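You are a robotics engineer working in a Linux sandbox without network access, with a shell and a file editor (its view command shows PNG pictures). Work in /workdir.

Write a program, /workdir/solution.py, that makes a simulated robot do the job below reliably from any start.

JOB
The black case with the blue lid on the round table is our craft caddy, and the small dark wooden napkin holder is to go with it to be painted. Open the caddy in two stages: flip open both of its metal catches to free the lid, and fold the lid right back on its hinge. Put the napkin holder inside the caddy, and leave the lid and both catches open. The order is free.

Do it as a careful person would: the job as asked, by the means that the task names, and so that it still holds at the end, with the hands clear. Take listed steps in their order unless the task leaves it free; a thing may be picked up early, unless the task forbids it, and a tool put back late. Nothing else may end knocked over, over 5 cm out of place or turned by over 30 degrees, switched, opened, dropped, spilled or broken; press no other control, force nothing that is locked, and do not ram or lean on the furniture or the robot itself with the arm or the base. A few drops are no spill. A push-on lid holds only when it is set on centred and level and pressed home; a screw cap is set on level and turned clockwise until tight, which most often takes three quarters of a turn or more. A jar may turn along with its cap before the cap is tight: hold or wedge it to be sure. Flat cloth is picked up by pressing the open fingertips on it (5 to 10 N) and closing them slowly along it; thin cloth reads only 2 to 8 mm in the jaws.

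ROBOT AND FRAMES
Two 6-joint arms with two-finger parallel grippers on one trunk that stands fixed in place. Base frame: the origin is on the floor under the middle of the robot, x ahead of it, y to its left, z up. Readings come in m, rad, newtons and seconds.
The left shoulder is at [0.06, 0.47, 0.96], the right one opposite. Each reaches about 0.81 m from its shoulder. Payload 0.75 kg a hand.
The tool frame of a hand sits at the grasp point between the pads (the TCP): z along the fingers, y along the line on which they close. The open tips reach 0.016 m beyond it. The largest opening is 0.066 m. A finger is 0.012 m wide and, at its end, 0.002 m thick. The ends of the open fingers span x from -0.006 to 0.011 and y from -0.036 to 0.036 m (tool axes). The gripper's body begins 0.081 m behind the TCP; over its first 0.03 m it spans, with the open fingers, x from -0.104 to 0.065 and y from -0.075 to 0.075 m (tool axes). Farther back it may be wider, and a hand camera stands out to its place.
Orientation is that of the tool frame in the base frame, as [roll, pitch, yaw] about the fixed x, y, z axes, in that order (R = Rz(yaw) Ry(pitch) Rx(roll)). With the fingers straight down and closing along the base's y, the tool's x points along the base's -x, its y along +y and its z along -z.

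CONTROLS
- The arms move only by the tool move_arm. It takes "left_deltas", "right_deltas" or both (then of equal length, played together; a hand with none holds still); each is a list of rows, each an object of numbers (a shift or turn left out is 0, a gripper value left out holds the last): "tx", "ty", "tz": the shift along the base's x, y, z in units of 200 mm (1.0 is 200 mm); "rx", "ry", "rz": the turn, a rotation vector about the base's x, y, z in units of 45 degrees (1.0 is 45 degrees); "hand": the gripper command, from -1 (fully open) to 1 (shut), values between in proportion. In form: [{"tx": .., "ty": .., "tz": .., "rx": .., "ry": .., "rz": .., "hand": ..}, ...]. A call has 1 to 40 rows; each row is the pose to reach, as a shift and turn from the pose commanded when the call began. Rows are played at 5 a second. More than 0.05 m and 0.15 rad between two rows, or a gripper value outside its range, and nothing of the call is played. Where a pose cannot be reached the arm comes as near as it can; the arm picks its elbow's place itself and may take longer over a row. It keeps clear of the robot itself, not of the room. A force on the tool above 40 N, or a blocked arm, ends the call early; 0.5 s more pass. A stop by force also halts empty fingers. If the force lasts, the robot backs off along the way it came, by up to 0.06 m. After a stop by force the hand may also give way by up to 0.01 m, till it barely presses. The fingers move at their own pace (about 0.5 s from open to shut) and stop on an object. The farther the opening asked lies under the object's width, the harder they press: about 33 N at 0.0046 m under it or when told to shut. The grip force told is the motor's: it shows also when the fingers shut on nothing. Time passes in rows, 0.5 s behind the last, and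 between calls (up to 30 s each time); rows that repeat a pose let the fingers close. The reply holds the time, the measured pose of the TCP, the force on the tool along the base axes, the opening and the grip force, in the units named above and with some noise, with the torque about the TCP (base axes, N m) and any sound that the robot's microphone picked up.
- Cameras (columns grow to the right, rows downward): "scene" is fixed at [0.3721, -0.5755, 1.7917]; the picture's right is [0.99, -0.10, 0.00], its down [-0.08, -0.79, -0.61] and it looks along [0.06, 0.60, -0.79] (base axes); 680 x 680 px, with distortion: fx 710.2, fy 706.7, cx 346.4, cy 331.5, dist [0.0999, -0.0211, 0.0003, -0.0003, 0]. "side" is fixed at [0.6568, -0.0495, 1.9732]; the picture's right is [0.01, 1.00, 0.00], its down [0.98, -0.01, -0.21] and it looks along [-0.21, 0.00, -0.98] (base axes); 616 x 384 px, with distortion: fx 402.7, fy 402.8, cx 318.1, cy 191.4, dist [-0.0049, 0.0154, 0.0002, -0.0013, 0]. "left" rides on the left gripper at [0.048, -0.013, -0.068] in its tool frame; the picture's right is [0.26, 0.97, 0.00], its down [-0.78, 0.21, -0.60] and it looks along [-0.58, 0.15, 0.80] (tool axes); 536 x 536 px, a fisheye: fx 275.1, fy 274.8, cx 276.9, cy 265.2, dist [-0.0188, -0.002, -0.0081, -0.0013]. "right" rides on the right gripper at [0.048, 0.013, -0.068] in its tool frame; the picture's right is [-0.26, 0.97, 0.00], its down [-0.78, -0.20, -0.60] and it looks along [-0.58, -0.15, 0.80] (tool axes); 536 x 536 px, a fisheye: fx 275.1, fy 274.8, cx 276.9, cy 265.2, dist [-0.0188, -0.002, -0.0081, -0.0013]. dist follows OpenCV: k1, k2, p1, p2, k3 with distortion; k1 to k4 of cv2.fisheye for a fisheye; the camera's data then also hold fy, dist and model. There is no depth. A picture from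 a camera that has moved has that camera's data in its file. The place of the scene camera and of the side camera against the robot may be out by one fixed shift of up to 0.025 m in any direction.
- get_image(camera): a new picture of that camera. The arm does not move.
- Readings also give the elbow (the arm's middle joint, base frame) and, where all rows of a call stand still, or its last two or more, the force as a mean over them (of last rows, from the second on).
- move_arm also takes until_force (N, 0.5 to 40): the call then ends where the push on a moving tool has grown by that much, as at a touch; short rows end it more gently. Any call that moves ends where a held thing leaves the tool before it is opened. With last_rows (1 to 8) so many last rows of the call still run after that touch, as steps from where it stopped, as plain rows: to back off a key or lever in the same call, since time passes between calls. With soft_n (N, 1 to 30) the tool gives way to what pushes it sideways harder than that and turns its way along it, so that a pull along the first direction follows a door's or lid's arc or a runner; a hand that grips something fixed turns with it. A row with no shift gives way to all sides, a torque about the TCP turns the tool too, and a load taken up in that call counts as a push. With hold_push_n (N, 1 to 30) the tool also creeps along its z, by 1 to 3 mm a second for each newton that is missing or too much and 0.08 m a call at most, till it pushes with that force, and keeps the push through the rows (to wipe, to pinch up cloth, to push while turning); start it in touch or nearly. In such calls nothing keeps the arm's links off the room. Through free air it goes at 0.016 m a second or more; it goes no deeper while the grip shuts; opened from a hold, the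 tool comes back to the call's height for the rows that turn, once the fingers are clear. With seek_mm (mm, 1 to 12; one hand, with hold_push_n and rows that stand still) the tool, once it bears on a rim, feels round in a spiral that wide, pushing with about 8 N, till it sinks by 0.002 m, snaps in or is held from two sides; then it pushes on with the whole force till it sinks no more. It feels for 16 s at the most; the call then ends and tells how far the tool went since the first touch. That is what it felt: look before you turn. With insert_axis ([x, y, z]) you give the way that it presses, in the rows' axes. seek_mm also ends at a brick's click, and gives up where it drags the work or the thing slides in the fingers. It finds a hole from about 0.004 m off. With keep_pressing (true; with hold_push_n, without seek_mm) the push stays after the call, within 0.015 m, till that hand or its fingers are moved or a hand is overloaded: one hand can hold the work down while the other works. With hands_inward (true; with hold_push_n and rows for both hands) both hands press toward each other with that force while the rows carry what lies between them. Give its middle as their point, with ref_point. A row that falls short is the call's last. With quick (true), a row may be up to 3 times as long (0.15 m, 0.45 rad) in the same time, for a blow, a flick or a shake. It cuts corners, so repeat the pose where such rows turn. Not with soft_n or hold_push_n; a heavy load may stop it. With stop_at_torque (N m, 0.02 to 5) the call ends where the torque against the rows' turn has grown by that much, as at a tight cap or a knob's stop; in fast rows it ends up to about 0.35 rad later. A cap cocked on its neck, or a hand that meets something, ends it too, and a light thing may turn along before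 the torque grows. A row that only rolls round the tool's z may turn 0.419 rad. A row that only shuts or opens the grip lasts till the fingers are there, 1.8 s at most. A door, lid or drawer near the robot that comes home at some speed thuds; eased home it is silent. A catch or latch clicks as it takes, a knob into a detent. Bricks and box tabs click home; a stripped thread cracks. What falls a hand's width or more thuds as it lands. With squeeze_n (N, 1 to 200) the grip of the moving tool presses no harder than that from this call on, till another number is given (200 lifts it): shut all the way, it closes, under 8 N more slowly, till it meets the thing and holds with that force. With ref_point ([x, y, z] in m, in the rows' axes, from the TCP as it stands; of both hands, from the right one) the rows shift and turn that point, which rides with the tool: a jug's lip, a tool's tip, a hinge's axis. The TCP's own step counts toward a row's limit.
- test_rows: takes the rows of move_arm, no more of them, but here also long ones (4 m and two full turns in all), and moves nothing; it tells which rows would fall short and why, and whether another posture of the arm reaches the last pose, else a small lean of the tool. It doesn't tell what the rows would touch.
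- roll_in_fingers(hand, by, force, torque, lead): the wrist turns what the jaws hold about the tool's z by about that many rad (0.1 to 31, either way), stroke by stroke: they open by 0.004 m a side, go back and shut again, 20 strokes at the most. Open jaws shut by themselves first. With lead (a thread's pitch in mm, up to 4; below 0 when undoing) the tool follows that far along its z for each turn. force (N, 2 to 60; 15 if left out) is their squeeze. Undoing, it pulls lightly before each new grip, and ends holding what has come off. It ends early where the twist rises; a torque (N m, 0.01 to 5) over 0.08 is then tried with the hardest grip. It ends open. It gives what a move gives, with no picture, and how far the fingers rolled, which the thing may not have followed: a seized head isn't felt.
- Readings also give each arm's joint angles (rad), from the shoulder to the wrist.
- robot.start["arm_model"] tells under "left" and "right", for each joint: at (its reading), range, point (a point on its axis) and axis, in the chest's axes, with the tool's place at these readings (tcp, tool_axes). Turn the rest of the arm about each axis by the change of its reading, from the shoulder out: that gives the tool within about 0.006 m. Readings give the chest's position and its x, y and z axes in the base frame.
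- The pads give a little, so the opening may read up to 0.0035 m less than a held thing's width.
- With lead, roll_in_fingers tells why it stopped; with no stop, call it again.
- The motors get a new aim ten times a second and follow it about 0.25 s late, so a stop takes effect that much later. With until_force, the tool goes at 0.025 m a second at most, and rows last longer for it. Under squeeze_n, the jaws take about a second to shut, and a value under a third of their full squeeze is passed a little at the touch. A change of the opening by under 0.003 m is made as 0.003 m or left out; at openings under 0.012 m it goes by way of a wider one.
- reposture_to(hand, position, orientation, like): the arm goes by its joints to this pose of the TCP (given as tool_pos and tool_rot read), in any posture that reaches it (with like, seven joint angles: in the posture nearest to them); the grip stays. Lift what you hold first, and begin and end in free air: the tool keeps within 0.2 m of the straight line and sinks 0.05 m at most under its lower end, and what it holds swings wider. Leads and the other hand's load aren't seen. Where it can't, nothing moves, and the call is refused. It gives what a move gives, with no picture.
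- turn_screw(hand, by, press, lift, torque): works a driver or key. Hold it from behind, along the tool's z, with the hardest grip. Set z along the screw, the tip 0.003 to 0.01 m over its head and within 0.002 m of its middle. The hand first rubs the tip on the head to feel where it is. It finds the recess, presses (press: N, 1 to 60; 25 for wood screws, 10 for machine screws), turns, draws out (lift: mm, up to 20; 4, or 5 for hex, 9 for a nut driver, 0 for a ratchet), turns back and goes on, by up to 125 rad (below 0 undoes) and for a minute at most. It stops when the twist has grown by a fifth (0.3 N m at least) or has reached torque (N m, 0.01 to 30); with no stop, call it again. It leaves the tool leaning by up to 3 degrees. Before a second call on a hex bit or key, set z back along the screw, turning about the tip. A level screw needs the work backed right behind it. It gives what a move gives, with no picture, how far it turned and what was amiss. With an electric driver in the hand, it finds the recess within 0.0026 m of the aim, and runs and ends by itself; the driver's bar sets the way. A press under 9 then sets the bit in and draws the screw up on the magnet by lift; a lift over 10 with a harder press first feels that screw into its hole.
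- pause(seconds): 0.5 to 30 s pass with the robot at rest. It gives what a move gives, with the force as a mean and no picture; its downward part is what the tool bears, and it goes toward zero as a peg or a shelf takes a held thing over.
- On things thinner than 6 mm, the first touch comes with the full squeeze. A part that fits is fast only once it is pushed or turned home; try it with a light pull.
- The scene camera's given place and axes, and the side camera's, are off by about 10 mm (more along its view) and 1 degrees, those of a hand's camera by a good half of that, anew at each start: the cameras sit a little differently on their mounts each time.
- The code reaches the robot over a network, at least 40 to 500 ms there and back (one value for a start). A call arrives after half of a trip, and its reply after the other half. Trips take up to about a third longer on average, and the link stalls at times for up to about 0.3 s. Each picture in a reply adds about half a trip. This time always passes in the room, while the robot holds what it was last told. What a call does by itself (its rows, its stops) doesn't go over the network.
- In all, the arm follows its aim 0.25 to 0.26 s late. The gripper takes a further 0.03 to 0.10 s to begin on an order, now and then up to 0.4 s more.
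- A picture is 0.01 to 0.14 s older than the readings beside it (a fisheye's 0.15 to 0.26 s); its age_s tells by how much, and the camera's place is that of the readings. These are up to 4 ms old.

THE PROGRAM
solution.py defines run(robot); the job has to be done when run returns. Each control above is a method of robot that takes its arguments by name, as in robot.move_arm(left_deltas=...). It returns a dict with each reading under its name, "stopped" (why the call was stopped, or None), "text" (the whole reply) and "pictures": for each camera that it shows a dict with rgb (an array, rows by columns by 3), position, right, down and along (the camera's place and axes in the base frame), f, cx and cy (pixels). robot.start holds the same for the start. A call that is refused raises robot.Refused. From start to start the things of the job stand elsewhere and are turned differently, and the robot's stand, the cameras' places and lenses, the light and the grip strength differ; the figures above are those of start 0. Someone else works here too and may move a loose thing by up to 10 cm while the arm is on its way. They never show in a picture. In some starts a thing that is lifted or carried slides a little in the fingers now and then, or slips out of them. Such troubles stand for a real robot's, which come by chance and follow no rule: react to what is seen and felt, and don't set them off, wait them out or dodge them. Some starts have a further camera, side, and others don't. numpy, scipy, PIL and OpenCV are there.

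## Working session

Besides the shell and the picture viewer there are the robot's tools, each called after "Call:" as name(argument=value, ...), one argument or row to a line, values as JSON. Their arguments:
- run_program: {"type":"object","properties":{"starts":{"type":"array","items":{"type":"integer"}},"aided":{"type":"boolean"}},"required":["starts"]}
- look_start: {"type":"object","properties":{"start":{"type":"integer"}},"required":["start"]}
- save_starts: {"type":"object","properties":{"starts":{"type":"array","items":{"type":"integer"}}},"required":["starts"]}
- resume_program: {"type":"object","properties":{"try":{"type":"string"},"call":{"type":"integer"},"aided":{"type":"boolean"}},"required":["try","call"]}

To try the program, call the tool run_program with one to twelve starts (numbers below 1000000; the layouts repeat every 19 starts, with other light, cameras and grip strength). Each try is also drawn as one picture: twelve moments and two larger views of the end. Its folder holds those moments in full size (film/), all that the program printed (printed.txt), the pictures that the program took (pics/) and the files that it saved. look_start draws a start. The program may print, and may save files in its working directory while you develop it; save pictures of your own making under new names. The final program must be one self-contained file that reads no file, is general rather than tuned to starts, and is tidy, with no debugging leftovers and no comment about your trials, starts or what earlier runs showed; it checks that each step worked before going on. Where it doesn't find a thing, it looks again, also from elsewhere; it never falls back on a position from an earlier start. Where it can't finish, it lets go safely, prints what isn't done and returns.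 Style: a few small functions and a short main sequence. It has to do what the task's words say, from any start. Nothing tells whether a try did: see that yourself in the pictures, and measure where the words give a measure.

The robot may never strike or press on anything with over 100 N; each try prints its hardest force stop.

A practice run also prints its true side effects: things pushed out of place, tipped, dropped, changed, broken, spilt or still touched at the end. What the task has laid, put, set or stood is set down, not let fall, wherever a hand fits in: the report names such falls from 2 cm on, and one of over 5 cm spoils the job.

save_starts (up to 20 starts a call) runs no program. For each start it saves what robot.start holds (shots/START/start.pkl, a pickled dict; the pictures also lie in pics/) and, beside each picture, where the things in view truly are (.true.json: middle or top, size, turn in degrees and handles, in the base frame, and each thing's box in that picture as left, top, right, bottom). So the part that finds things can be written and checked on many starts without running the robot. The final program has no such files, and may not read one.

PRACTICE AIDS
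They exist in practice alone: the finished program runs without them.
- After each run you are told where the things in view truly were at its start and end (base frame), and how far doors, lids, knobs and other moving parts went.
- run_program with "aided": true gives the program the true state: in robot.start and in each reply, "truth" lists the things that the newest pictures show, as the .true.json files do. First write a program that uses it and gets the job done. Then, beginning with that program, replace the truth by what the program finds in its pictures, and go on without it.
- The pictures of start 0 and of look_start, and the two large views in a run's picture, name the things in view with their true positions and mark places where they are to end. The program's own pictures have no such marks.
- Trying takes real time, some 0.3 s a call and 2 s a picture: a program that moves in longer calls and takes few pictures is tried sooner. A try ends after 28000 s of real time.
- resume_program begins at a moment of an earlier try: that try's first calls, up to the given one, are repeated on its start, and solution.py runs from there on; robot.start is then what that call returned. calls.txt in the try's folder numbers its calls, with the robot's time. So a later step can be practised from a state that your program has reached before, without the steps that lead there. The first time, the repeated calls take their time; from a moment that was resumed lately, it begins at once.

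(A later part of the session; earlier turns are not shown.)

```bash
cd /workdir && cat src/4_arm.py src/5_job.py
```

```text
# ---------------------------------------------------------------- an arm

EMPTY, PLATE = 0.0015, 0.012


def sag(side, q):
    """How far the soft joints come to rest from their aim: by weight, and by friction when they were turning forward."""
    heights = apply(links(side, q + np.eye(7, 6, -1))[1], [-0.09 * UP])[:, 0, 2]
    lever = np.degrees(heights[0] - heights[1:])
    return np.array([lever * [0, 2.7, 1.25, 3.8, 2.5, 0],
                     -np.abs(lever) * [0, 2.17, 1.04, 2.2, 0.54, 0] - [0.16, 0.06, 0.12, 0.08, 0.17, 0.2]])


def difference(A, B):
    """The turn, and the shift of the fingertips, that lead from tool pose B to A."""
    return np.r_[rotvec(A @ inv(B)), apply(A, TIP) - apply(B, TIP)]


def in_reach(side, T):
    """T, leaned about the fingertips toward the shoulder if the arm is too short for it."""
    wrist = apply(T, -WRIST * UP) - SHOULDER[side]
    over = norm(wrist) - 0.598
    if over <= 0:
        return T
    axis = np.cross(T[:3, 2], wrist / norm(wrist))
    return spin(axis / norm(axis), min(12, np.degrees(over / WRIST / norm(axis))), apply(T, TIP)) @ T


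class Arm:
    """Moves the true hand. That lies off the readings by the errors of the joints' zeros, and by a small offset."""

    def __init__(self, robot, side):
        self.robot, self.side, self.reply = robot, side, robot.start
        self.aim, self.aim_known = self.reading(), False
        self.opening, self.load, self.grip_index = WIDE, None, None
        self.zeros, self.doubt, self.offset = np.zeros(6), spread(1, 1, 1, 2, 2, 2), np.zeros(3)
        self.way, self.extra_sag = np.zeros(6), np.zeros((2, 6))
        self.eye, self.eye_match = None, -1
        self.find_eye(Picture(robot.start["pictures"][side]))

    def reading(self):
        return pose(self.reply[self.side + "_tool_pos"], Rotation.from_euler("xyz", self.reply[self.side + "_tool_rot"]))

    def angles(self):
        return joints(self.side, self.reading())[0] + self.zeros

    def tool(self):
        return shift(self.offset) @ links(self.side, self.angles())[1]

    def width(self):
        return self.reply[self.side + "_width"]

    def above(self, T):
        return difference(self.tool(), T)[5]

    def find_eye(self, picture):
        """Find the tool's pose in the frame of its camera, from where that sees the open fingers."""
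        fingers = finger_shape(self.width())
        moves = shift(grid(*[np.arange(-0.012, 0.013, 0.0015)] * 2, np.arange(-0.024, 0.025, 0.002)) @ picture.pose[:3, :3].T)
        tool = picture.search("dark", fingers, self.reading(), moves, 4)
        tool, match = picture.fit("dark", fingers, tool, spread(*[0.005] * 3, *[0.01] * 3), picture.pose, (8, 5, 3, 3))
        if match > self.eye_match:
            self.eye, self.eye_match = inv(picture.pose) @ tool, match

    def picture(self):
        reply = self.robot.get_image(camera=self.side)
        picture = Picture(reply["pictures"][self.side])
        if self.width() > 0.06 and self.eye_match < 0.8:
            self.find_eye(picture)
        picture.pose = self.tool() @ inv(self.eye)
        carried = [] if self.load is None else placed(self.load, HOLDER)
        picture.cover = placed(self.eye, finger_shape(self.width()) + carried, IGNORED)
        return picture

    def leverage(self):
        """How the tool turns and shifts with a degree of each joint."""
        here, *turned = links(self.side, self.angles() + np.eye(7, 6, -1))[1]
        return np.column_stack([difference(T, here) for T in turned])

    def slack(self):
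        """Covariance of the tool's pose."""
        return self.leverage() @ self.doubt @ self.leverage().T + spread(*[0.008] * 3, *[0.005] * 3)

    def correct(self, tool, slack):
        """Take note that the tool was seen at this pose: a step of a Kalman filter for the zeros."""
        J = self.leverage()
        gain = self.doubt @ J.T @ inv(slack)
        self.zeros = self.zeros + gain @ difference(tool, shift(-self.offset) @ self.tool())
        self.doubt = self.doubt - gain @ J @ self.doubt
        self.offset = self.offset + difference(tool, self.tool())[3:]

    def play(self, aims, openings):
        """Send the aims as they are; tells whether the robot played them all."""
        for i in range(0, len(aims), 40):
            rows = [dict(zip(("tx", "ty", "tz", "rx", "ry", "rz", "hand"), map(float, [
                *(T - self.aim)[:3, 3] / 0.2, *rotvec(T @ inv(self.aim)) / (np.pi / 4), 1 - 2 * opening / WIDE])))
                for T, opening in zip(aims[i:i + 40], openings[i:i + 40])]
            self.reply = self.robot.move_arm(**{self.side + "_deltas": rows})
            self.aim, self.opening = aims[i + len(rows) - 1], openings[i + len(rows) - 1]
            if self.load is not None and self.width() < EMPTY:
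                self.load = None
                raise Setback("the napkin holder slipped out of the fingers")
            if self.reply["stopped"] or "out of reach" in self.reply["text"]:
                self.aim, self.aim_known = self.reading(), False
                return False
        return True

    def angles_for(self, T):
        return joints(self.side, in_reach(self.side, shift(-self.offset) @ T))[0]

    def aims_for(self, goals):
        """Aims that bring the soft arm through the goals."""
        aims, before = [self.aim], self.angles()
        for q in map(self.angles_for, goals):
            self.way, before = np.clip(self.way + (q - before) / 0.1, -1, 1), q
            weight, friction = sag(self.side, q) + self.extra_sag
            aim = q - self.zeros - weight - self.way * friction
            aim[2] = max(aim[2], 9)
            aims += between(aims[-1], links(self.side, aim)[1], 0.048, 0.145)
        return aims[1:] + aims[-1:]

    def move(self, path, opening=None, step=0.03):
        """Follow the path. Joint friction can trip the force stop, so go on as long as there is progress."""
        goals = [T for A, B in zip([self.tool(), *path], path) for T in between(A, B, step, 0.12)]
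        opening, left = self.opening if opening is None else opening, np.inf
        while not self.play(aims := self.aims_for(goals), [opening] * len(aims)):
            goals = goals[np.argmin([norm(difference(T, self.tool()) * np.repeat([0.15, 1], 3)) for T in goals]):]
            if (apart(goals[-1], self.tool()) < (0.004, 6)).all():
                return
            if len(goals) >= left:
                raise Setback(f"the {self.side} arm is blocked")
            left = len(goals)

    def settle(self, path, opening=None, step=0.03, within=0.002):
        """Follow the path through free air, and learn how the joints sag till the hand rests on its end."""
        for _ in range(5):
            self.move(path, opening, step)
            if not self.aim_known or np.abs(self.angles() - self.angles_for(path[-1])).max() > 2.5:
                self.renew_aim(path[-1])
            error = np.clip(self.angles() - self.angles_for(path[-1]), -1.5, 1.5)
            self.extra_sag = np.clip(self.extra_sag + 0.4 * np.array([error, error * self.way]), -1.5, 1.5)
            if norm(difference(self.tool(), path[-1])[3:]) < within:
                return
            path = path[-1:]

    def travel(self, goal, blocks, opening=None):
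        """Go to the goal by a way that is clear of the blocks."""
        hand = hand_points(max(self.opening, opening or 0), 0)
        if self.load is not None:
            hand = np.vstack([hand, apply(self.load, HOLDER_POINTS)])
        way = route(self.side, self.tool(), goal, blocks, hand)
        if not self.aim_known or opening not in (None, self.opening):
            self.settle(way[:4], step=0.042, within=0.02)
            way = way[4:]
        self.settle(way, opening, 0.042, 0.008)

    def renew_aim(self, goal):
        """Rows count from the robot's last aim, which isn't told at the start or after a stop: set it outright."""
        aim = self.aims_for([goal])[-1]
        self.reply = self.robot.reposture_to(hand=self.side, position=aim[:3, 3].tolist(),
                                             orientation=Rotation.from_matrix(aim[:3, :3]).as_euler("xyz").tolist(),
                                             like=list(self.reply[self.side + "_joint angles"]))
        self.aim, self.aim_known = aim, not self.reply["stopped"]

    def press(self, T, force):
        """Come down on T till the soft arm presses there with about that force."""
        depth = max(force * norm((T[:3, 3] - SHOULDER[self.side])[:2])**2 / 240, 0.005)
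        for _ in range(4):
            goal = shift((min(self.above(T), 0.005) - depth) * UP) @ T
            self.move([goal], step=0.01)
            if self.above(goal) > 0.7 * depth:
                return

    def grip(self, *openings, sink=0.0):
        """Work the fingers through the openings while the arm holds still, or sinks so far in each row."""
        openings += openings[-1:] * 2
        aims = shift(np.outer(np.arange(1, len(openings) + 1), -sink * UP)) @ self.aim
        if not self.play(aims, openings):
            self.play([self.aim] * 3, openings[-3:])


# ---------------------------------------------------------------- what is known of the table

class Table(Scene):
    """The things on the table as they were last seen, and the arms that work on them."""

    def __init__(self, robot):
        super().__init__()
        self.robot = robot
        self.arms = {side: Arm(robot, side) for side in SHOULDER}
        self.cameras, self.home, self.touched = {}, None, False

    def carrier(self):
        return next((arm for arm in self.arms.values() if arm.load is not None), None)

    def free_sides(self):
        return [side for side, arm in self.arms.items() if arm.load is None]

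    def park(self, side):
        arm, goal = self.arms[side], links(side, PARKED)[1]
        if apart(arm.tool(), goal)[0] > 0.05:
            arm.travel(goal, self.blocks(), WIDE if arm.load is None else None)

    def bring(self, side, goal, opening=None, height=0.04):
        """Get the other arm out of the way and bring this one to the goal."""
        self.park(OTHER[side])
        self.arms[side].travel(goal, self.blocks(height), opening)
        return self.arms[side]

    def overlook(self, point, sides=()):
        """Bring the empty hand that does it most easily to where it looks down on the point."""
        plans = [plan_view(side, self.arms[side].eye, point, self.blocks()) for side in sides or self.free_sides()]
        plan = feasible(min(plans, key=lambda p: p.cost), "a good place to look from")
        return self.bring(plan.side, plan.path[0], WIDE)

    def fixed_picture(self, name):
        picture = Picture(self.robot.get_image(camera=name)["pictures"][name])
        picture.pose = self.cameras.get(name, picture.pose)
        return picture

    def views(self, points=()):
        """Pictures of the table, each with how far off a thing may seem in it: from fixed cameras, then from the hands."""
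        for name in self.cameras:
            yield self.fixed_picture(name), ON_TABLE
        for point in points:
            yield self.overlook(point).picture(), SEEN_FROM_HAND

    def survey(self):
        """Find the caddy, and set the fixed cameras right by it and by a hand's view of it."""
        pictures = {name: self.fixed_picture(name) for name in sorted(set(self.robot.start["pictures"]) - set(SHOULDER))}
        seen = {name: T for name in pictures for T, match in [find_caddy(pictures[name])] if match > 0.5}
        self.caddy = level(next(iter(seen.values())) if seen else self.look_round())
        arm = self.overlook(apply(self.caddy, LID_TOP * UP))
        self.register(arm, 0.056, spread(0, 0, 0.015, 0.03, 0.03, 0))
        error = arm.offset * [1, 1, 0]
        arm.offset = arm.offset - error
        self.caddy = self.home = shift(-error) @ self.caddy
        self.cameras = {name: self.caddy @ inv(T) @ pictures[name].pose for name, T in seen.items() if apart(T, self.caddy)[1] < 15}
        for name, picture in pictures.items():
            picture.pose = self.cameras.get(name, picture.pose)
        pictures.update({side: Picture(self.robot.start["pictures"][side]) for side in SHOULDER})
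        self.clutter = [p for picture in pictures.values() for p in find_clutter(self.behind_caddy(picture))]

    def look_round(self):
        for y in (-0.2, 0.1):
            T, match = find_caddy(self.overlook(np.array([0.55, y, TABLE + LID_TOP])).picture())
            if match > 0.4:
                return T
        raise Setback("the caddy is not to be seen")

    def register(self, arm, reach=0.016, caddy_slack=0):
        """Learn from the hand's view of the caddy where the hand truly is. Returns the picture."""
        picture = arm.picture()
        tool, slack = arm.tool(), arm.slack() + caddy_slack
        T = picture.search("blue", self.shape(), self.caddy, slides(reach, 0.008), 8)
        T, match = picture.fit("blue", self.shape(), T, slack, shift(apply(tool, TIP)))
        if match < 0.3:
            raise Setback("the hand doesn't see the caddy where it should be")
        arm.correct(self.caddy @ inv(T) @ tool, slack)
        picture.pose = self.caddy @ inv(T) @ picture.pose
        return picture

    def spot_caddy(self, picture, slack):
        """Where the picture shows the caddy, or None."""
        fits = [picture.fit("blue", self.shape(), self.caddy, slack, reaches=(12, 8, 5, 4, 3))]
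        T = picture.search("blue", self.shape(), self.caddy, slides(0.152, 0.008, (-12, -6, 0, 6, 12), self.caddy[:3, 3]), 5)
        fits += [picture.fit("blue", self.shape(), T, slack, reaches=(12, 8, 5, 4, 3))]
        T, match = max(fits, key=lambda f: f[1])
        return level(T) if match > 0.45 else None

    def track(self):
        """See where the caddy stands now. A move that isn't the robot's own gives it a new home."""
        for picture, slack in self.views([apply(self.caddy, RIM * UP)]):
            T = self.spot_caddy(picture, slack)
            if T is not None:
                if not self.touched and apart(T, self.caddy)[0] > 0.02:
                    self.home = T @ inv(self.caddy) @ self.home
                self.caddy, self.touched = T, False
                return
        raise Setback("the caddy is not to be seen")

    def approach(self, plan, what):
        """Bring the hand to the start of the plan, and make sure from there of where the caddy is."""
        empty = self.arms[feasible(plan, what).side].load is None
        arm = self.bring(plan.side, plan.path[0], WIDE if empty else None, 0.04 * empty)
        T = next((T for view in self.views() if (T := self.spot_caddy(*view)) is not None), self.caddy)
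        if (apart(T, self.caddy) > (0.015, 4)).any():
            raise Setback("the caddy has been moved")
        if empty:
            self.register(arm)
        self.touched = True
        return arm

    def read_catch(self, arm, u):
        """See from the hand how much of the lid the hook still covers."""
        angles = (FREED, 12.0, 6.0, 0.0)
        self.catches[u] = FREED
        picture = self.register(arm)
        shapes = [caddy_shape({**self.catches, u: a}, 0) for a in angles]
        points = grid(u + np.linspace(-0.012, 0.012, 7), np.linspace(-0.135, -0.078, 39), (0.15, 0.165, 0.183))
        self.catches[u] = angles[picture.likeliest(self.caddy, shapes, points)]

    def read_lid(self):
        angles = (0.0, 55.0, 65.0, 75.0, 85.0, LID_OPEN)
        points = apply(lid_turn(angles), grid(np.linspace(-0.18, 0.18, 19), np.linspace(-0.09, 0.09, 10), [0.15])).reshape(-1, 3)
        picture, _ = next(self.views([apply(self.caddy, RIM * UP)]))
        self.lid = angles[picture.likeliest(self.caddy, [caddy_shape(self.catches, a) for a in angles], points)]

    def behind_caddy(self, picture):
        """The picture, with the caddy noted as something that hides part of it."""
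        picture.cover = picture.cover + placed(inv(picture.pose) @ self.caddy, self.shape(), IGNORED)
        return picture

    def find_holder(self):
        near = [] if self.holder is None else [self.holder[:3, 3]]
        for picture, slack in self.views(near + list(grid([0.52], (0.28, 0.05, -0.4), [TABLE]))):
            T, match = find_holder(self.behind_caddy(picture), self.caddy, slack)
            if match > 0.55:
                self.holder = level(T)
                return
        raise Setback("the napkin holder is not to be seen")


# ---------------------------------------------------------------- sliding the caddy into reach and back

def take_handle(arm, path):
    """Come down astride the carrying handle till the fingertips touch the lid, and grip it."""
    arm.settle(path[1:2], 0.05)
    arm.press(path[2], 4)
    arm.grip(0)
    if not 0.012 < arm.width() < 0.032:
        arm.grip(0.05)
        arm.move(path[1::-1])
        raise Setback("the fingers missed the caddy's handle")


def slide_caddy(table, target):
    plan = plan_slide(table, target)
    arm = table.approach(plan, "the caddy's handle")
    take_handle(arm, plan.path)
    try:
        arm.move([shift(arm.above(plan.path[2]) * UP) @ plan.path[3]], step=0.008)
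    finally:
        arm.grip(0.05)
    arm.move([arm.tool() @ inv(plan.path[3]) @ plan.path[4]])
    table.caddy = target
    table.track()
    if apart(table.caddy, target)[0] > 0.025:
        raise Setback("the caddy didn't come along")


def make_reachable(table, cost_in, centre, radii, turns):
    """Slide the caddy to a place round centre if it has strayed from there, or if that makes the coming work much easier."""
    strayed = (apart(table.caddy, centre) > (max(radii) + 0.008, max(turns) + 5)).any()
    least, choice = IMPOSSIBLE if strayed else cost_in(table, IMPOSSIBLE) - 3, None
    if least < 4:
        return
    for turn, (radius, angle) in product(turns, [(0, 0), *product(radii, range(100, 261, 20))]):
        target = shift(apply(spin(UP, angle), radius * U)) @ centre @ spin(UP, turn)
        cost = (apart(target, table.home) / (0.03, 10)).sum() + crowding(table, target)
        if cost < least:
            cost += plan_slide(table, target).cost / 2
        if cost < least:
            cost += cost_in(table.but(caddy=target), least - cost)
        if cost < least:
            least, choice = cost, target
    if choice is not None:
        slide_caddy(table, choice)


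# ---------------------------------------------------------------- the catches

def land(arm, near, on_lid, inward, force):
    """Press the fingertips on the lid; land them anew if they skid inward."""
    nudge = 0
    for _ in range(3):
        arm.settle([shift(nudge * inward) @ near], 0)
        arm.press(shift(nudge * inward) @ on_lid, force)
        skid = difference(arm.tool(), on_lid)[3:] @ inward
        if skid < 0.0025:
            return
        nudge -= min(skid, 0.003)


def release_catch(table, u, attempt):
    """Press the shut fingertips on the lid behind the hook and spread them: one holds the caddy, one pushes the hook."""
    plan, inward = plan_release(table, u), table.caddy[:3, 1]
    arm = table.approach(plan, "a catch")
    above, near, on_lid = shift((0, 0.002, -0.002)[attempt % 3] * inward) @ plan.path
    land(arm, near, on_lid, inward, 20 if attempt else 16)
    arm.grip(*np.linspace(0.013, 0.055, 7), sink=0.0005)
    arm.move([near, above])
    arm.grip(WIDE)
    table.track()
    table.read_catch(arm, u)
    if table.catches[u] < FREE:
        raise Setback("a catch stays shut")


def fold_catch(table, u):
    """Push the freed catch out and down till the fingertip rests on it at its stop."""
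    plan = plan_fold(table, u)
    arm = table.approach(plan, "a catch")
    arm.settle(plan.path[1:2], 0)
    for stroke in (plan.path[2:4], plan.path[4:9], plan.path[9:-2]):
        arm.move(stroke, step=0.012)
        held_up = arm.above(stroke[-1])
        if held_up > 0.007:
            break
    at_stop = RIM - 0.035 + 0.005 < apply(inv(table.caddy) @ arm.tool(), TIP)[2] < RIM + 0.015 and held_up > 0.005
    arm.settle([shift(0.03 * UP) @ arm.tool(), plan.path[-1]], within=0.01)
    arm.grip(WIDE)
    table.track()
    table.read_catch(arm, u)
    if table.catches[u] < FREE or not at_stop:
        raise Setback("a catch isn't right open")
    table.catches[u] = CATCH_OPEN


def catch_cost(u, scene, limit):
    """How hard the work that is left on that catch would be, if that is under the limit."""
    cost = 1.5 * plan_release(scene, u).cost if scene.catches[u] < FREE else 0
    return max(cost, 1.5 * plan_fold(scene, u).cost) if cost < limit else cost


def open_catch(table, attempt, u):
    table.track()
    make_reachable(table, partial(catch_cost, u), table.caddy, np.arange(0.025, 0.16, 0.025), [0])
    if table.catches[u] < FREE:
        release_catch(table, u, attempt)
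    fold_catch(table, u)


# ---------------------------------------------------------------- the lid

def swing_by_fingertips(arm, path):
    arm.settle(path[1:2], 0)
    arm.move(path[2:], step=0.012)


def swing_by_handle(arm, path):
    """Once it is past upright, the lid leans on the open fingertips and is let down on them."""
    take_handle(arm, path)
    try:
        arm.move(path[3:-3], step=0.012)
    finally:
        arm.grip(0.045)
    arm.move(path[-3:], step=0.012)


def plan_lid(scene, sides):
    """The easier way to swing the lid: a plan, and the function that carries it out."""
    if scene.lid > 0:
        return plan_push(scene, sides), swing_by_fingertips
    return min((plan_lip(scene, sides), swing_by_fingertips), (plan_handle(scene, sides), swing_by_handle), key=lambda p: p[0].cost)


def lid_first_cost(scene, limit):
    cost = plan_lid(scene, scene.free_sides())[0].cost
    if cost < limit and scene.holder is not None:
        cost += plan_pick(scene.but(lid=LID_OPEN), SHOULDER)[0] / 4
    return cost


def holder_first_cost(scene, limit):
    """How hard the rest is if one hand takes the holder out of the lid's way first; and that hand."""
    options = [(IMPOSSIBLE, None)]
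    for side in SHOULDER if scene.holder is not None and limit > 4 else ():
        cost = 4 + plan_lid(scene.but(holder=None), [OTHER[side]])[0].cost
        options.append((cost + plan_pick(scene, [side])[0] / 4 if cost < limit else cost, side))
    return min(options, key=lambda o: o[0])


def lid_cost(scene, limit):
    cost = lid_first_cost(scene, limit)
    return min(cost, holder_first_cost(scene, min(cost, limit))[0])


def open_lid(table, attempt):
    if attempt:
        table.read_lid()
    table.track()
    if table.lid == LID_OPEN:
        return
    if table.carrier() is None:
        table.find_holder()
    if table.lid == 0:
        make_reachable(table, lid_cost, table.home, [0.026], [0, -14, 14])
    late = lid_first_cost(table, IMPOSSIBLE)
    early, side = holder_first_cost(table, late)
    if early < late:
        pick_holder(table, [side])
    plan, swing = plan_lid(table, table.free_sides())
    swing(table.approach(plan, "the lid"), plan.path)
    table.lid = LID_OPEN
    table.park(plan.side)
    table.read_lid()
    table.track()
    if table.lid != LID_OPEN:
        raise Setback("the lid isn't right back")


# ---------------------------------------------------------------- the napkin holder

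def take_plate(arm, holder, grip):
    """Go in on the holder with that grip and shut the fingers; draw back if they miss."""
    before, on_plate = pick_paths(holder)[grip, 1:3]
    arm.settle([before], AJAR, within=0.003)
    arm.move([on_plate], step=0.015)
    arm.grip(0)
    if not EMPTY < arm.width() < PLATE:
        arm.grip(AJAR)
        arm.move([before])
        raise Setback("the fingers missed the napkin holder")
    arm.load, arm.grip_index = inv(plate_grips()[grip]), grip


def pick_holder(table, sides):
    """Look at the holder from close by, and take it by one of its plates."""
    cost, side, grip = plan_pick(table, sides)
    if cost == IMPOSSIBLE:
        raise Setback("the napkin holder is out of reach")
    arm = table.bring(side, pick_paths(table.holder)[grip, 0], WIDE, height=0)
    T, match = find_nearby(table.behind_caddy(arm.picture()), HOLDER, table.holder, SEEN_FROM_HAND)
    if match < 0.45:
        raise Setback("the napkin holder is not where it was")
    take_plate(arm, T, grip)
    table.holder = None
    arm.move(pick_paths(T)[grip, 3:], step=0.02)


def hand_over(table, giver, grip, stand):
    """Hold the holder out at stand, let the other hand take it with that grip, and draw back."""
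    taker, given = table.arms[OTHER[giver.side]], stand @ inv(giver.load)
    table.bring(giver.side, given, height=0).settle([given], within=0.003)
    blocks = table.but(holder=stand).blocks(0) + [(given, (-0.105, -0.06, -0.25), (0.065, 0.06, -0.06))]
    taker.travel(stand @ plate_grips(0.08)[grip], blocks, WIDE)
    shape = HOLDER + placed(inv(giver.load), finger_shape(giver.width()), IGNORED)
    picture = taker.picture()
    T, match = find_nearby(picture, shape, stand, spread(*[0.06] * 3, *[0.02] * 3), (-0.014, -0.007, 0, 0.007, 0.014))
    take_plate(taker, stand, grip)
    giver.load = None
    giver.grip(AJAR)
    giver.move([given @ shift(-0.07 * UP)], step=0.02)


def set_down(arm, path, leeway):
    """Lower the holder along the path till the ground bears it, at most leeway too high; let go and draw back."""
    try:
        arm.settle([path[0], shift(0.025 * UP) @ path[2]], step=0.02, within=0.003)
        arm.press(path[2], 5)
        if arm.above(path[2]) > leeway:
            raise Setback("the napkin holder doesn't get down to the ground")
        arm.move([shift(-0.002 * UP) @ arm.tool()])
        arm.load = None
        arm.grip(0.015, 0.03)
    finally:
        arm.move(path[1::-1], step=0.02)


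def stow_holder(table, attempt):
    table.track()
    if table.carrier() is None:
        for side in ("right", "left") if attempt == 0 else ():
            table.register(table.overlook(apply(table.caddy, RIM * UP), [side]), 0.032)
        table.find_holder()
        pick_holder(table, SHOULDER)
    arm = table.carrier()
    _, grip, stand = plan_delivery(table, arm.side, np.arange(len(GRIPS)) == arm.grip_index)[arm.grip_index]
    if grip is not None:
        hand_over(table, arm, grip, stand)
    arm = table.carrier()
    plan = plan_place(table, arm.side, inv(arm.load))
    set_down(table.approach(plan, "the inside of the caddy"), plan.path, 0.012 + 0.008 * attempt)


# ---------------------------------------------------------------- the job

def look_over(table, attempt):
    table.survey()
    table.find_holder()


def withdraw(table, attempt):
    for side in SHOULDER:
        table.park(side)


def persist(table, attempts, step, *args):
    """Try the step till it works, and tell whether it did."""
    for attempt in range(attempts):
        try:
            step(table, attempt, *args)
            return True
        except (Setback, table.robot.Refused) as setback:
            print(f"Setback: {setback}.")
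    return False


def run(robot):
    table = Table(robot)
    if not persist(table, 3, look_over):
        print("Not done: nothing, as the caddy and the napkin holder were not both found.")
    elif not all(persist(table, 7, open_catch, u) for u in sorted(CATCHES, key=lambda u: -apply(table.caddy, u * U)[0])):
        print("Not done: a catch, the lid and the napkin holder.")
    elif not persist(table, 5, open_lid):
        print("Not done: the lid and the napkin holder.")
    elif not persist(table, 6, stow_holder):
        print("Not done: the napkin holder is not in the caddy.")
    persist(table, 2, withdraw)
```

```bash
cd /workdir && cat dev/wrap.py dev/h2.py dev/lg.sh dev/mk.sh dev/ed.py dev/mont.py dev/py
```

```text
# ======== DEV WRAPPER
import builtins, time, pickle, traceback, functools, inspect
np.set_printoptions(precision=1, suppress=True, linewidth=200)
_S = {'n': 0, 'truth': {}, 'table': None, 'calls': 0}
def log(*a):
    with open('log.txt', 'a') as f: builtins.print(*a, file=f)
def print(*a):
    builtins.print(*a); log('PRINT', *a)
def _note(r):
    _S['calls'] += 1
    for x in r.get('truth') or []: _S['truth'][x['name']] = x
def _state():
    T = _S['truth']
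    if not T: return ''
    return 'TRUE ' + ' '.join(f"{T[k]['now']:.0f}" for k in sorted(T) if 'tool box' in k and 'now' in T[k]) + ''.join(
        f" {k[:3]}{T[k].get('centre')}{T[k].get('yaw', T[k].get('turn', ''))}/{T[k].get('tilt')}" for k in ('tool box', 'napkin holder') if k in T)
def _p(T):
    return 'None' if T is None else f"({T[0,3]:.3f},{T[1,3]:.3f},{np.degrees(np.arctan2(T[1,0],T[0,0])):.0f})"
class _Robot:
    def __init__(s, r): s.r = r; s.start = r.start; s.Refused = r.Refused; _note(r.start)
    def __getattr__(s, k):
        def call(**kw):
            r = getattr(s.r, k)(**kw); _note(r)
            if k != 'get_image':
                for l in r['text'].split('\n'):
                    if 'out of reach' in l or not l.startswith(('time', 'left', 'right', 'chest', 'stops so', 'stopped in')): log('     >', l[:200])
            return r
        return call
def _wrap(owner, name, after):
    f = owner[name] if isinstance(owner, dict) else getattr(owner, name)
    @functools.wraps(f)
    def g(*a, **k):
        r = f(*a, **k); after(r, *a, **k); return r
    if isinstance(owner, dict): owner[name] = g
    else: setattr(owner, name, g)
def _before(name):
    f = globals()[name]
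    @functools.wraps(f)
    def g(*a, **k):
        log(f"== {name} #{_S['calls']-1}", *[x for x in a if isinstance(x, (int, float))]); return f(*a, **k)
    globals()[name] = g
def _tip(arm):
    t = _S['table']
    return '' if t is None or t.caddy is None else (1000 * apply(inv(t.caddy) @ arm.tool(), TIP)).round().astype(int)
def _played(r, arm, aims, op, **k):
    r = None if r else (arm.reply['stopped'] or 'short')
    log(f"  .{arm.side[0]} #{_S['calls']-1} n{len(aims)} tip{_tip(arm)} F{np.round(arm.reply[arm.side + '_ft_force']).astype(int)} w{1000*arm.width():.1f} d{joints(arm.side, arm.reading())[1]:.3f}", (r or '').replace('the force on the tool passed its limit', 'F')[:50])
_wrap(Arm, 'play', _played)
_wrap(Arm, 'move', lambda r, arm, path, *a, **k: log('    ~err', (1000 * difference(arm.tool(), path[-1])[3:]).round().astype(int), *arm.extra_sag))
_wrap(Arm, 'press', lambda r, arm, T, f: log(f"  pressed {f} above {1000*arm.above(T):.1f} tip{_tip(arm)} F{np.round(arm.reply[arm.side + '_ft_force']).astype(int)};"))
_wrap(Arm, 'renew_aim', lambda r, arm, g: log('    ~renew', (1000 * difference(arm.reading(), arm.aim)[3:]).round().astype(int)))
_wrap(Arm, 'find_eye', lambda r, arm, p: log('  eye', arm.side, 1000 * (arm.eye - inv(p.pose) @ arm.reading())[:3, 3], f"m{_S['fit'][3][1]:.2f}"))
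def _fitted(r, pic, channel, shape, T, slack, *a, **k): _S['fit'] = (pic, channel, shape, r); _S['pose'] = pic.pose
_wrap(Picture, 'fit', _fitted)
def _overlay(tag, pic, channel, shape, T):
    im = np.ascontiguousarray(np.asarray(pic.lens['rgb'])[..., ::-1])
    X, N, off, ok = pic.offsets(channel, placed(inv(pic.pose) @ T, shape), 3)
    for y, x, o, good in zip(*pic.pixels(X), off, ok):
        cv2.circle(im, (int(round(x)), int(round(y))), 1, (0, 255, 0) if good and abs(o) < 1.3 else (0, 255, 255) if good else (0, 0, 255), -1)
    cv2.imwrite(f"ov{_S['calls']-1:03d}_{tag}.jpg", im)
def _registered(pic, t, arm, *a):
    log(f"  register {arm.side[0]} #{_S['calls']-1} m{_S['fit'][3][1]:.2f} new{_S['innov'][0]}{_S['innov'][1]} z{arm.zeros}")
    _overlay('reg', pic, 'blue', t.shape(), t.caddy)
_wrap(Table, 'register', _registered)
_wrap(Table, 'survey', lambda r, t: log('  survey', _p(t.caddy), list(t.cameras), [(1000 * p[:2]).round() for p in t.clutter], _state()))
_wrap(Table, 'track', lambda r, t: log(f"  track m{_S['fit'][3][1]:.2f}", _p(t.caddy), f'away {1000*norm((t.caddy-t.home)[:3,3]):.0f}', _state()))
_wrap(Table, 'read_catch', lambda r, t, *a: log('  catches', list(t.catches.values())))
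_wrap(Table, 'read_lid', lambda r, t: log('  lid', t.lid, _state()))
def _spotted(r, pic, *a):
    log(f"  holder m{r[1]:.2f}", _p(r[0]), '' if r[0] is None else f'z{r[0][2,3]:.3f}', _state())
    if r[0] is not None: _overlay('hold', pic, 'dark', HOLDER, r[0])
_wrap(globals(), 'find_holder', _spotted)
def _nearby(r, pic, shape, T, *a):
    log(f"  nearby #{_S['calls']-1} m{r[1]:.2f}", 1000 * (inv(T) @ r[0])[:3, 3], np.degrees(rotvec(inv(T) @ r[0])), _state())
    _overlay('near', pic, 'dark', shape, r[0])
_wrap(globals(), 'find_nearby', _nearby)
_wrap(Table, '__init__', lambda r, t, *a: _S.update(table=t))
_approach = Table.approach
def _approach2(t, plan, what):
    log(f'  plan {what} {plan.side} cost {plan.cost:.1f} z', np.array2string((inv(t.caddy) @ plan.path[2])[:3, 2], precision=2), f'd{joints(plan.side, plan.path)[1].max():.3f}')
    return _approach(t, plan, what)
Table.approach = _approach2
_wrap(globals(), 'plan_pick', lambda r, *a: log('  pick', f'{r[0]:.1f}', r[1], None if r[2] is None else GRIPS[r[2]]))
for _n in 'slide_caddy release_catch fold_catch open_lid swing_by_fingertips swing_by_handle pick_holder hand_over set_down'.split(): _before(_n)
def _routed(way, side, start, goal, blocks, hand):
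    g = np.minimum(distance(apply(way, hand), blocks).min(-1), arm_gap(side, way, blocks))
    log(f'    ~route {side[0]} legs {len(way)//10} gap min {1000*g.min():.0f} ends {1000*g[0]:.0f} {1000*g[-1]:.0f}')
_wrap(globals(), 'route', _routed)
_SAG = []
def _sagged(r, arm, path, *a, **k):
    _SAG.append((arm.side, inspect.stack()[2].function, joints(arm.side, arm.aim)[0], joints(arm.side, arm.reading())[0], arm.angles_for(path[-1]) - arm.zeros, arm.way.copy(), arm.aim_known, arm.load is not None))
    pickle.dump(_SAG, open('sag.pkl', 'wb'))
_wrap(Arm, 'move', _sagged)
_correct = Arm.correct
def _correct2(arm, tool, slack):
    d = difference(tool, arm.tool()); _S['innov'] = (1000 * d[3:]).round().astype(int), np.degrees(d[:3]); _correct(arm, tool, slack)
Arm.correct = _correct2
def _held(r, arm, *a, **k):
    if arm.load is not None:
        p = arm.picture(); log('  held', arm.side, _S['calls'] - 1, 1000 * apply(arm.tool() @ arm.load, 0.0375 * UP), _state())
        pickle.dump((p.lens, arm.eye, arm.load, arm.width(), arm.tool(), _S['truth'].get('napkin holder')), open(f"held{_S['calls']-1:03d}.pkl", 'wb'))
_wrap(Arm, 'travel', _held)
_run = run
def run(robot):
    t0 = time.process_time()
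    try: _run(_Robot(robot))
    except Exception: log(traceback.format_exc()); raise
    finally: log('END', _state(), f'cpu {time.process_time()-t0:.0f}s')
from lay import *; globals().update(load()); import pickle,glob,sys,time
np.set_printoptions(precision=0,suppress=True,linewidth=200)
def draw(p,shape,T,txt):
    im=np.ascontiguousarray((255*(np.asarray(p.lens['rgb'])/255.)**0.6).astype(np.uint8)[...,::-1])
    X,N,off,ok=p.offsets('tint',placed(inv(p.pose)@T,shape),3)
    for y,x,o,g in zip(*p.pixels(X),off,ok): cv2.circle(im,(round(x),round(y)),1,(0,255,0) if g and abs(o)<1.3 else (0,255,255) if g else (0,0,255),-1)
    cv2.putText(im,txt,(5,520),0,0.7,(0,255,255),2)
    return cv2.resize(im,(380,380),interpolation=cv2.INTER_AREA)
def sheet(ims):
    ims+=[ims[0]*0]*(-len(ims)%4); cv2.imwrite('/tmp/m.png',np.vstack([np.hstack(ims[i:i+4]) for i in range(0,len(ims),4)]))
def find_in_hand(picture,tool,T):
    steps=np.arange(-0.027,0.028,0.003)
    moves=tool@shift(grid(steps,[0],steps))@inv(tool)
    fits=[]
    for a in range(-56,57,8):
        guess=tool@spin(V,float(a),TIP)@inv(tool)@T
        guess=picture.search('tint',HOLDER,guess,moves,5)
        fits.append(picture.fit('tint',HOLDER,guess,spread(0.015,0.2,0.015,0.01,0.001,0.01),tool,reaches=(10,7,5,3)))
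    return sorted(fits,key=lambda f:-f[1])
if __name__=='__main__':
  ims=[]
  fs=sorted(glob.glob('/workdir/runs/027*/held*.pkl'))
  for f in [fs[i] for i in (0,1,2,3,4,5,6,7,10,11,12,18)]:
    lens,eye,ld,w,tool,tr=pickle.load(open(f,'rb'))
    p=Picture(lens); p.pose=tool@inv(eye); p.cover=placed(eye,finger_shape(w),IGNORED)
    t0=time.time(); fits=find_in_hand(p,tool,tool@ld); T,m=fits[0]
    other=next(m2 for T2,m2 in fits if (apart(T,T2)>(0.01,8)).any())
    name=f.split('start')[1][:10]
    print(name,f"m{m:.2f}/{other:.2f} tilt {np.degrees(np.arccos(T[2,2])):.0f} true {tr['tilt']}",'tip',1000*apply(inv(T)@tool,TIP),'nom',1000*apply(inv(ld),TIP),'err',1000*(apply(T,0.0375*UP)-tr['centre']),f'{time.time()-t0:.1f}s')
    ims.append(draw(p,HOLDER,T,name))
  sheet(ims)
#!/bin/bash
# lg.sh folder [mid|all]
if [ "$2" = all ]; then cat $1/log.txt; elif [ "$2" = mid ]; then grep -v "    ~" $1/log.txt; else grep -vE "^ +(~|\.[lr] .*[0-9] ?$|eye)" $1/log.txt; fi | sed -E 's/ +/ /g' | cut -c1-170
#!/bin/bash
cd /workdir; cat src/[0-9]*.py > solution.py; [ "$1" = final ] || cat dev/wrap.py >> solution.py; python -c "import solution"
def rep(f,a,b):
    f='/workdir/src/'+f if '/' not in f else f
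    s=open(f).read(); assert s.count(a)==1,(f,a,s.count(a)); open(f,'w').write(s.replace(a,b))
def cut(f,a,b,new):
    f='/workdir/src/'+f if '/' not in f else f
    s=open(f).read(); assert s.count(a)==1,(f,a,s.count(a)); i=s.index(a); j=s.index(b,i+1) if b else len(s); open(f,'w').write(s[:i]+new+s[j:])
import sys
from PIL import Image, ImageDraw
out,cols,size=sys.argv[1],int(sys.argv[2]),int(sys.argv[3]); fs=sys.argv[4:]
rows=(len(fs)+cols-1)//cols
W=Image.new('RGB',(cols*size,rows*size))
for i,f in enumerate(fs):
    im=Image.open(f).convert('RGB'); k=size/max(im.size); im=im.resize((int(im.width*k),int(im.height*k)),Image.BICUBIC)
    ImageDraw.Draw(im).text((3,3),'/'.join(f.split('/')[-3::2]),fill='yellow'); W.paste(im,(size*(i%cols),size*(i//cols)))
W.save(out)
#!/bin/bash
OMP_NUM_THREADS=1 PYTHONPATH=/workdir/dev:$PYTHONPATH exec python "$@"
```

```bash
cd /workdir && ls runs | tail -20; ls runs/027_start60; dev/lg.sh runs/027_start60 | grep -v "pick " | tail -50
```

```text
025_start30
025_start31
026_start32
026_start34
026_start35
026_start36
026_start37
026_start38
026_start40
026_start41
026_start42
026_start43
027_start36
027_start44
027_start45
027_start53
027_start56
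027_start57
027_start60
027_start61
calls.txt
film
film.png
held111.pkl
held125.pkl
held138.pkl
held151.pkl
held164.pkl
held177.pkl
held187.pkl
log.txt
ov009_reg.jpg
ov010_hold.jpg
ov014_reg.jpg
ov025_reg.jpg
ov032_reg.jpg
ov035_reg.jpg
ov043_reg.jpg
ov047_reg.jpg
ov055_reg.jpg
ov058_reg.jpg
ov066_reg.jpg
ov068_hold.jpg
ov071_reg.jpg
ov083_reg.jpg
ov093_reg.jpg
ov097_reg.jpg
ov098_hold.jpg
ov099_hold.jpg
ov102_hold.jpg
ov104_near.jpg
ov115_near.jpg
ov128_near.jpg
ov141_near.jpg
ov154_near.jpg
ov167_near.jpg
ov180_near.jpg
pics
printed.txt
sag.pkl
solution.py
== slide_caddy #68
 plan the caddy's handle right cost 1.6 z [ 0.64 0.21 -0.74] d0.541
 register r #71 m0.85 new[ 2 -4 -2][-0.1 0. -0. ] z[-0.5 0.2 -0.2 0.8 -1.3 2.5]
 pressed 4 above 5.1 tip[-34 4 188] F[-12 -8 1];
 track m0.85 (0.624,-0.165,-14) away 29 TRUE 95 95 -0 too[0.615, -0.163, 0.891]-12.0/0 nap[0.549, 0.182, 0.867]-88.0/0
 plan the lid right cost 1.7 z [ 0. 0.99 -0.14] d0.562
 register r #83 m0.79 new[-5 -6 2][-0.1 -1.3 0.2] z[-0.6 0.3 -0.6 0.8 -1.1 2.3]
== swing_by_fingertips #83
 lid 105.0 TRUE 95 95 105 too[0.615, -0.161, 0.891]-12.0/0 nap[0.549, 0.182, 0.867]-88.0/0
 track m0.93 (0.625,-0.164,-14) away 27 TRUE 95 95 105 too[0.615, -0.161, 0.891]-12.0/0 nap[0.549, 0.182, 0.867]-88.0/0
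 track m0.93 (0.625,-0.164,-14) away 27 TRUE 95 95 105 too[0.615, -0.161, 0.891]-12.0/0 nap[0.549, 0.182, 0.867]-88.0/0
 register r #93 m0.80 new[8 2 3][ 0.3 -0.1 -0.2] z[-0.7 0.3 -0.6 0.9 -1.1 2.2]
 register l #97 m0.65 new[ 2 -17 9][ 1.7 -1.6 -1.8] z[-0.2 0.2 -0.7 1.1 -1.3 1.9]
 holder m0.44 (0.564,0.518,95) z0.830 TRUE 95 95 105 too[0.615, -0.161, 0.891]-12.0/0 nap[0.549, 0.182, 0.867]-88.0/0
 holder m0.32 (0.572,0.180,91) z0.830 TRUE 95 95 105 too[0.615, -0.161, 0.891]-12.0/0 nap[0.549, 0.182, 0.867]-88.0/0
 holder m0.92 (0.567,0.172,91) z0.840 TRUE 95 95 105 too[0.615, -0.161, 0.891]-12.0/0 nap[0.549, 0.182, 0.867]-88.0/0
== pick_holder #102
 nearby #104 m0.91 [-0.3 2.1 9.6] [-1.7 1.6 -0.6] TRUE 95 95 105 too[0.615, -0.161, 0.891]-12.0/0 nap[0.549, 0.182, 0.867]-88.0/0
== hand_over #108
 held left 111 [361.4 -80.7 931.9] TRUE 95 95 105 too[0.615, -0.161, 0.891]-12.0/0 nap[0.343, -0.054, 0.89]-91.0/35
 nearby #115 m0.23 [ 8.5 13.6 -13.6] [ 0. 0. -4.4] TRUE 95 95 105 too[0.615, -0.161, 0.891]-12.0/0 nap[0.342, -0.054, 0.889]-91.0/35
PRINT Setback: the fingers missed the napkin holder.
 track m0.93 (0.625,-0.164,-14) away 27 TRUE 95 95 105 too[0.615, -0.161, 0.891]-12.0/0 nap[0.342, -0.054, 0.889]-91.0/35
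== hand_over #121
 held left 125 [358.8 -80.4 929.4] TRUE 95 95 105 too[0.615, -0.161, 0.891]-12.0/0 nap[0.342, -0.054, 0.889]-91.0/34
 nearby #128 m0.22 [ 6.8 13.6 -13. ] [ 0.2 -0.1 -4.9] TRUE 95 95 105 too[0.615, -0.161, 0.891]-12.0/0 nap[0.342, -0.054, 0.889]-90.0/34
PRINT Setback: the fingers missed the napkin holder.
 track m0.93 (0.625,-0.164,-14) away 27 TRUE 95 95 105 too[0.615, -0.161, 0.891]-12.0/0 nap[0.342, -0.053, 0.889]-90.0/34
== hand_over #134
 held left 138 [359.9 -79.6 929.3] TRUE 95 95 105 too[0.615, -0.161, 0.891]-12.0/0 nap[0.343, -0.054, 0.889]-90.0/33
 nearby #141 m0.25 [ 12.3 6.2 -20. ] [ -0.8 -0.3 -10.1] TRUE 95 95 105 too[0.615, -0.161, 0.891]-12.0/0 nap[0.344, -0.055, 0.889]-91.0/34
PRINT Setback: the fingers missed the napkin holder.
 track m0.93 (0.625,-0.164,-14) away 27 TRUE 95 95 105 too[0.615, -0.161, 0.891]-12.0/0 nap[0.344, -0.055, 0.889]-91.0/33
== hand_over #147
 held left 151 [361.3 -80.8 929. ] TRUE 95 95 105 too[0.615, -0.161, 0.891]-12.0/0 nap[0.344, -0.055, 0.889]-90.0/33
 nearby #154 m0.23 [ 9.3 6.1 -18.2] [-1.2 -0.1 -9.5] TRUE 95 95 105 too[0.615, -0.161, 0.891]-12.0/0 nap[0.344, -0.054, 0.888]-90.0/32
PRINT Setback: the fingers missed the napkin holder.
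 track m0.92 (0.625,-0.164,-14) away 27 TRUE 95 95 105 too[0.615, -0.161, 0.891]-12.0/0 nap[0.344, -0.054, 0.888]-90.0/32
== hand_over #160
 held left 164 [360.9 -79. 927.9] TRUE 95 95 105 too[0.615, -0.161, 0.891]-12.0/0 nap[0.344, -0.054, 0.888]-90.0/31
 nearby #167 m0.24 [ 5. 8.5 -15.3] [-1. -0.2 -5.4] TRUE 95 95 105 too[0.615, -0.161, 0.891]-12.0/0 nap[0.345, -0.055, 0.888]-90.0/31
PRINT Setback: the fingers missed the napkin holder.
 track m0.93 (0.625,-0.164,-14) away 27 TRUE 95 95 105 too[0.615, -0.161, 0.891]-12.0/0 nap[0.345, -0.055, 0.888]-90.0/31
== hand_over #173
 held left 177 [361.6 -80.2 928. ] TRUE 95 95 105 too[0.615, -0.161, 0.891]-12.0/0 nap[0.345, -0.056, 0.888]-90.0/31
 nearby #180 m0.23 [ 6.8 7.6 -17.5] [-1.1 -0.6 -9.7] TRUE 95 95 105 too[0.615, -0.161, 0.891]-12.0/0 nap[0.345, -0.056, 0.888]-90.0/31
PRINT Setback: the fingers missed the napkin holder.
PRINT Not done: the napkin holder is not in the caddy.
 held left 187 [ 290.7 492.6 1265.8] TRUE 95 95 105 too[0.615, -0.161, 0.891]-12.0/0 nap[0.255, 0.5, 1.236]2.0/52
END TRUE 95 95 105 too[0.615, -0.161, 0.891]-12.0/0 nap[0.255, 0.5, 1.236]2.0/52 cpu 46s
```

```bash
cd /workdir/dev && cat lay.py && ./py h2.py
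```

```text
import numpy as np
LAY={0:((.515,-.152,-15),(.511,.102,-57)),1:((.527,-.061,-9),(.563,.248,-100)),2:((.496,-.01,-159),(.516,.269,-104)),3:((.637,-.144,-12),(.549,.182,-88)),4:((.528,-.177,-30),(.506,.264,-47)),5:((.519,.055,-176),(.48,.302,37)),6:((.649,-.195,-41),(.544,.286,60)),7:((.619,-.299,-170),(.569,.132,-155)),8:((.641,-.141,-115),(.617,.196,-10)),9:((.505,-.287,166),(.528,.26,-69)),10:((.558,-.055,2),(.529,.391,-44)),11:((.522,-.105,-136),(.541,.234,-49)),12:((.5,-.016,-101),(.484,.289,15)),13:((.539,.019,-56),(.569,.329,118)),14:((.492,.087,7),(.573,.325,-168)),15:((.638,-.226,-87),(.423,.143,110)),16:((.494,-.163,-178),(.548,.33,4)),17:((.589,.017,-172),(.491,.253,178)),18:((.612,-.103,-138),(.475,.3,103))}
def load(*names):
    import glob
    g={}; exec(''.join(open(f).read() for f in sorted(glob.glob('/workdir/src/[0-9]*.py'))),g); return g
44/held126 m0.54/0.33 tilt 3 true 3 tip [-19.  21.  44.] nom [-24.  22.  42.] err [18. -8. -4.] 0.5s
44/held141 m0.77/0.34 tilt 6 true 5 tip [ 22. -21.  59.] nom [ 12. -22.  54.] err [  4. -18.  -1.] 0.5s
45/held115 m0.61/0.46 tilt 1 true 0 tip [-16.  22.  46.] nom [-14.  22.  50.] err [  3. -10.   3.] 0.6s
45/held128 m0.51/0.36 tilt 1 true 0 tip [ 23. -21.  35.] nom [ 24. -22.  42.] err [ 6. -5.  7.] 0.5s
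53/held085 m0.70/0.52 tilt 1 true 1 tip [26. 22. 40.] nom [24. 22. 42.] err [-7. 10. -4.] 0.5s
53/held098 m0.78/0.32 tilt 0 true 1 tip [ -3. -22.  57.] nom [-12. -22.  54.] err [-4.  4. -1.] 0.5s
56/held116 m0.63/0.21 tilt 18 true 18 tip [12. 22. 62.] nom [17. 22. 46.] err [-5.  1. -5.] 0.5s
56/held130 m0.57/0.35 tilt 15 true 14 tip [-24. -22.  70.] nom [-20. -22.  44.] err [-6.  3. -0.] 0.5s
57/held094 m0.59/0.45 tilt 7 true 5 tip [ 33. -22.  31.] nom [ 17. -22.  46.] err [  3. -28. -19.] 0.6s
57/held107 m0.52/0.48 tilt 27 true 4 tip [-24.  21.  26.] nom [-20.  22.  44.] err [ 17.  -3. -24.] 0.5s
60/held111 m0.39/0.33 tilt 42 true 35 tip [24. 22. 52.] nom [17. 22. 46.] err [ 18. -18.  24.] 0.6s
60/held187 m0.33/0.32 tilt 61 true 52 tip [23. 22. 54.] nom [17. 22. 46.] err [21. -8. 17.] 0.6s
```

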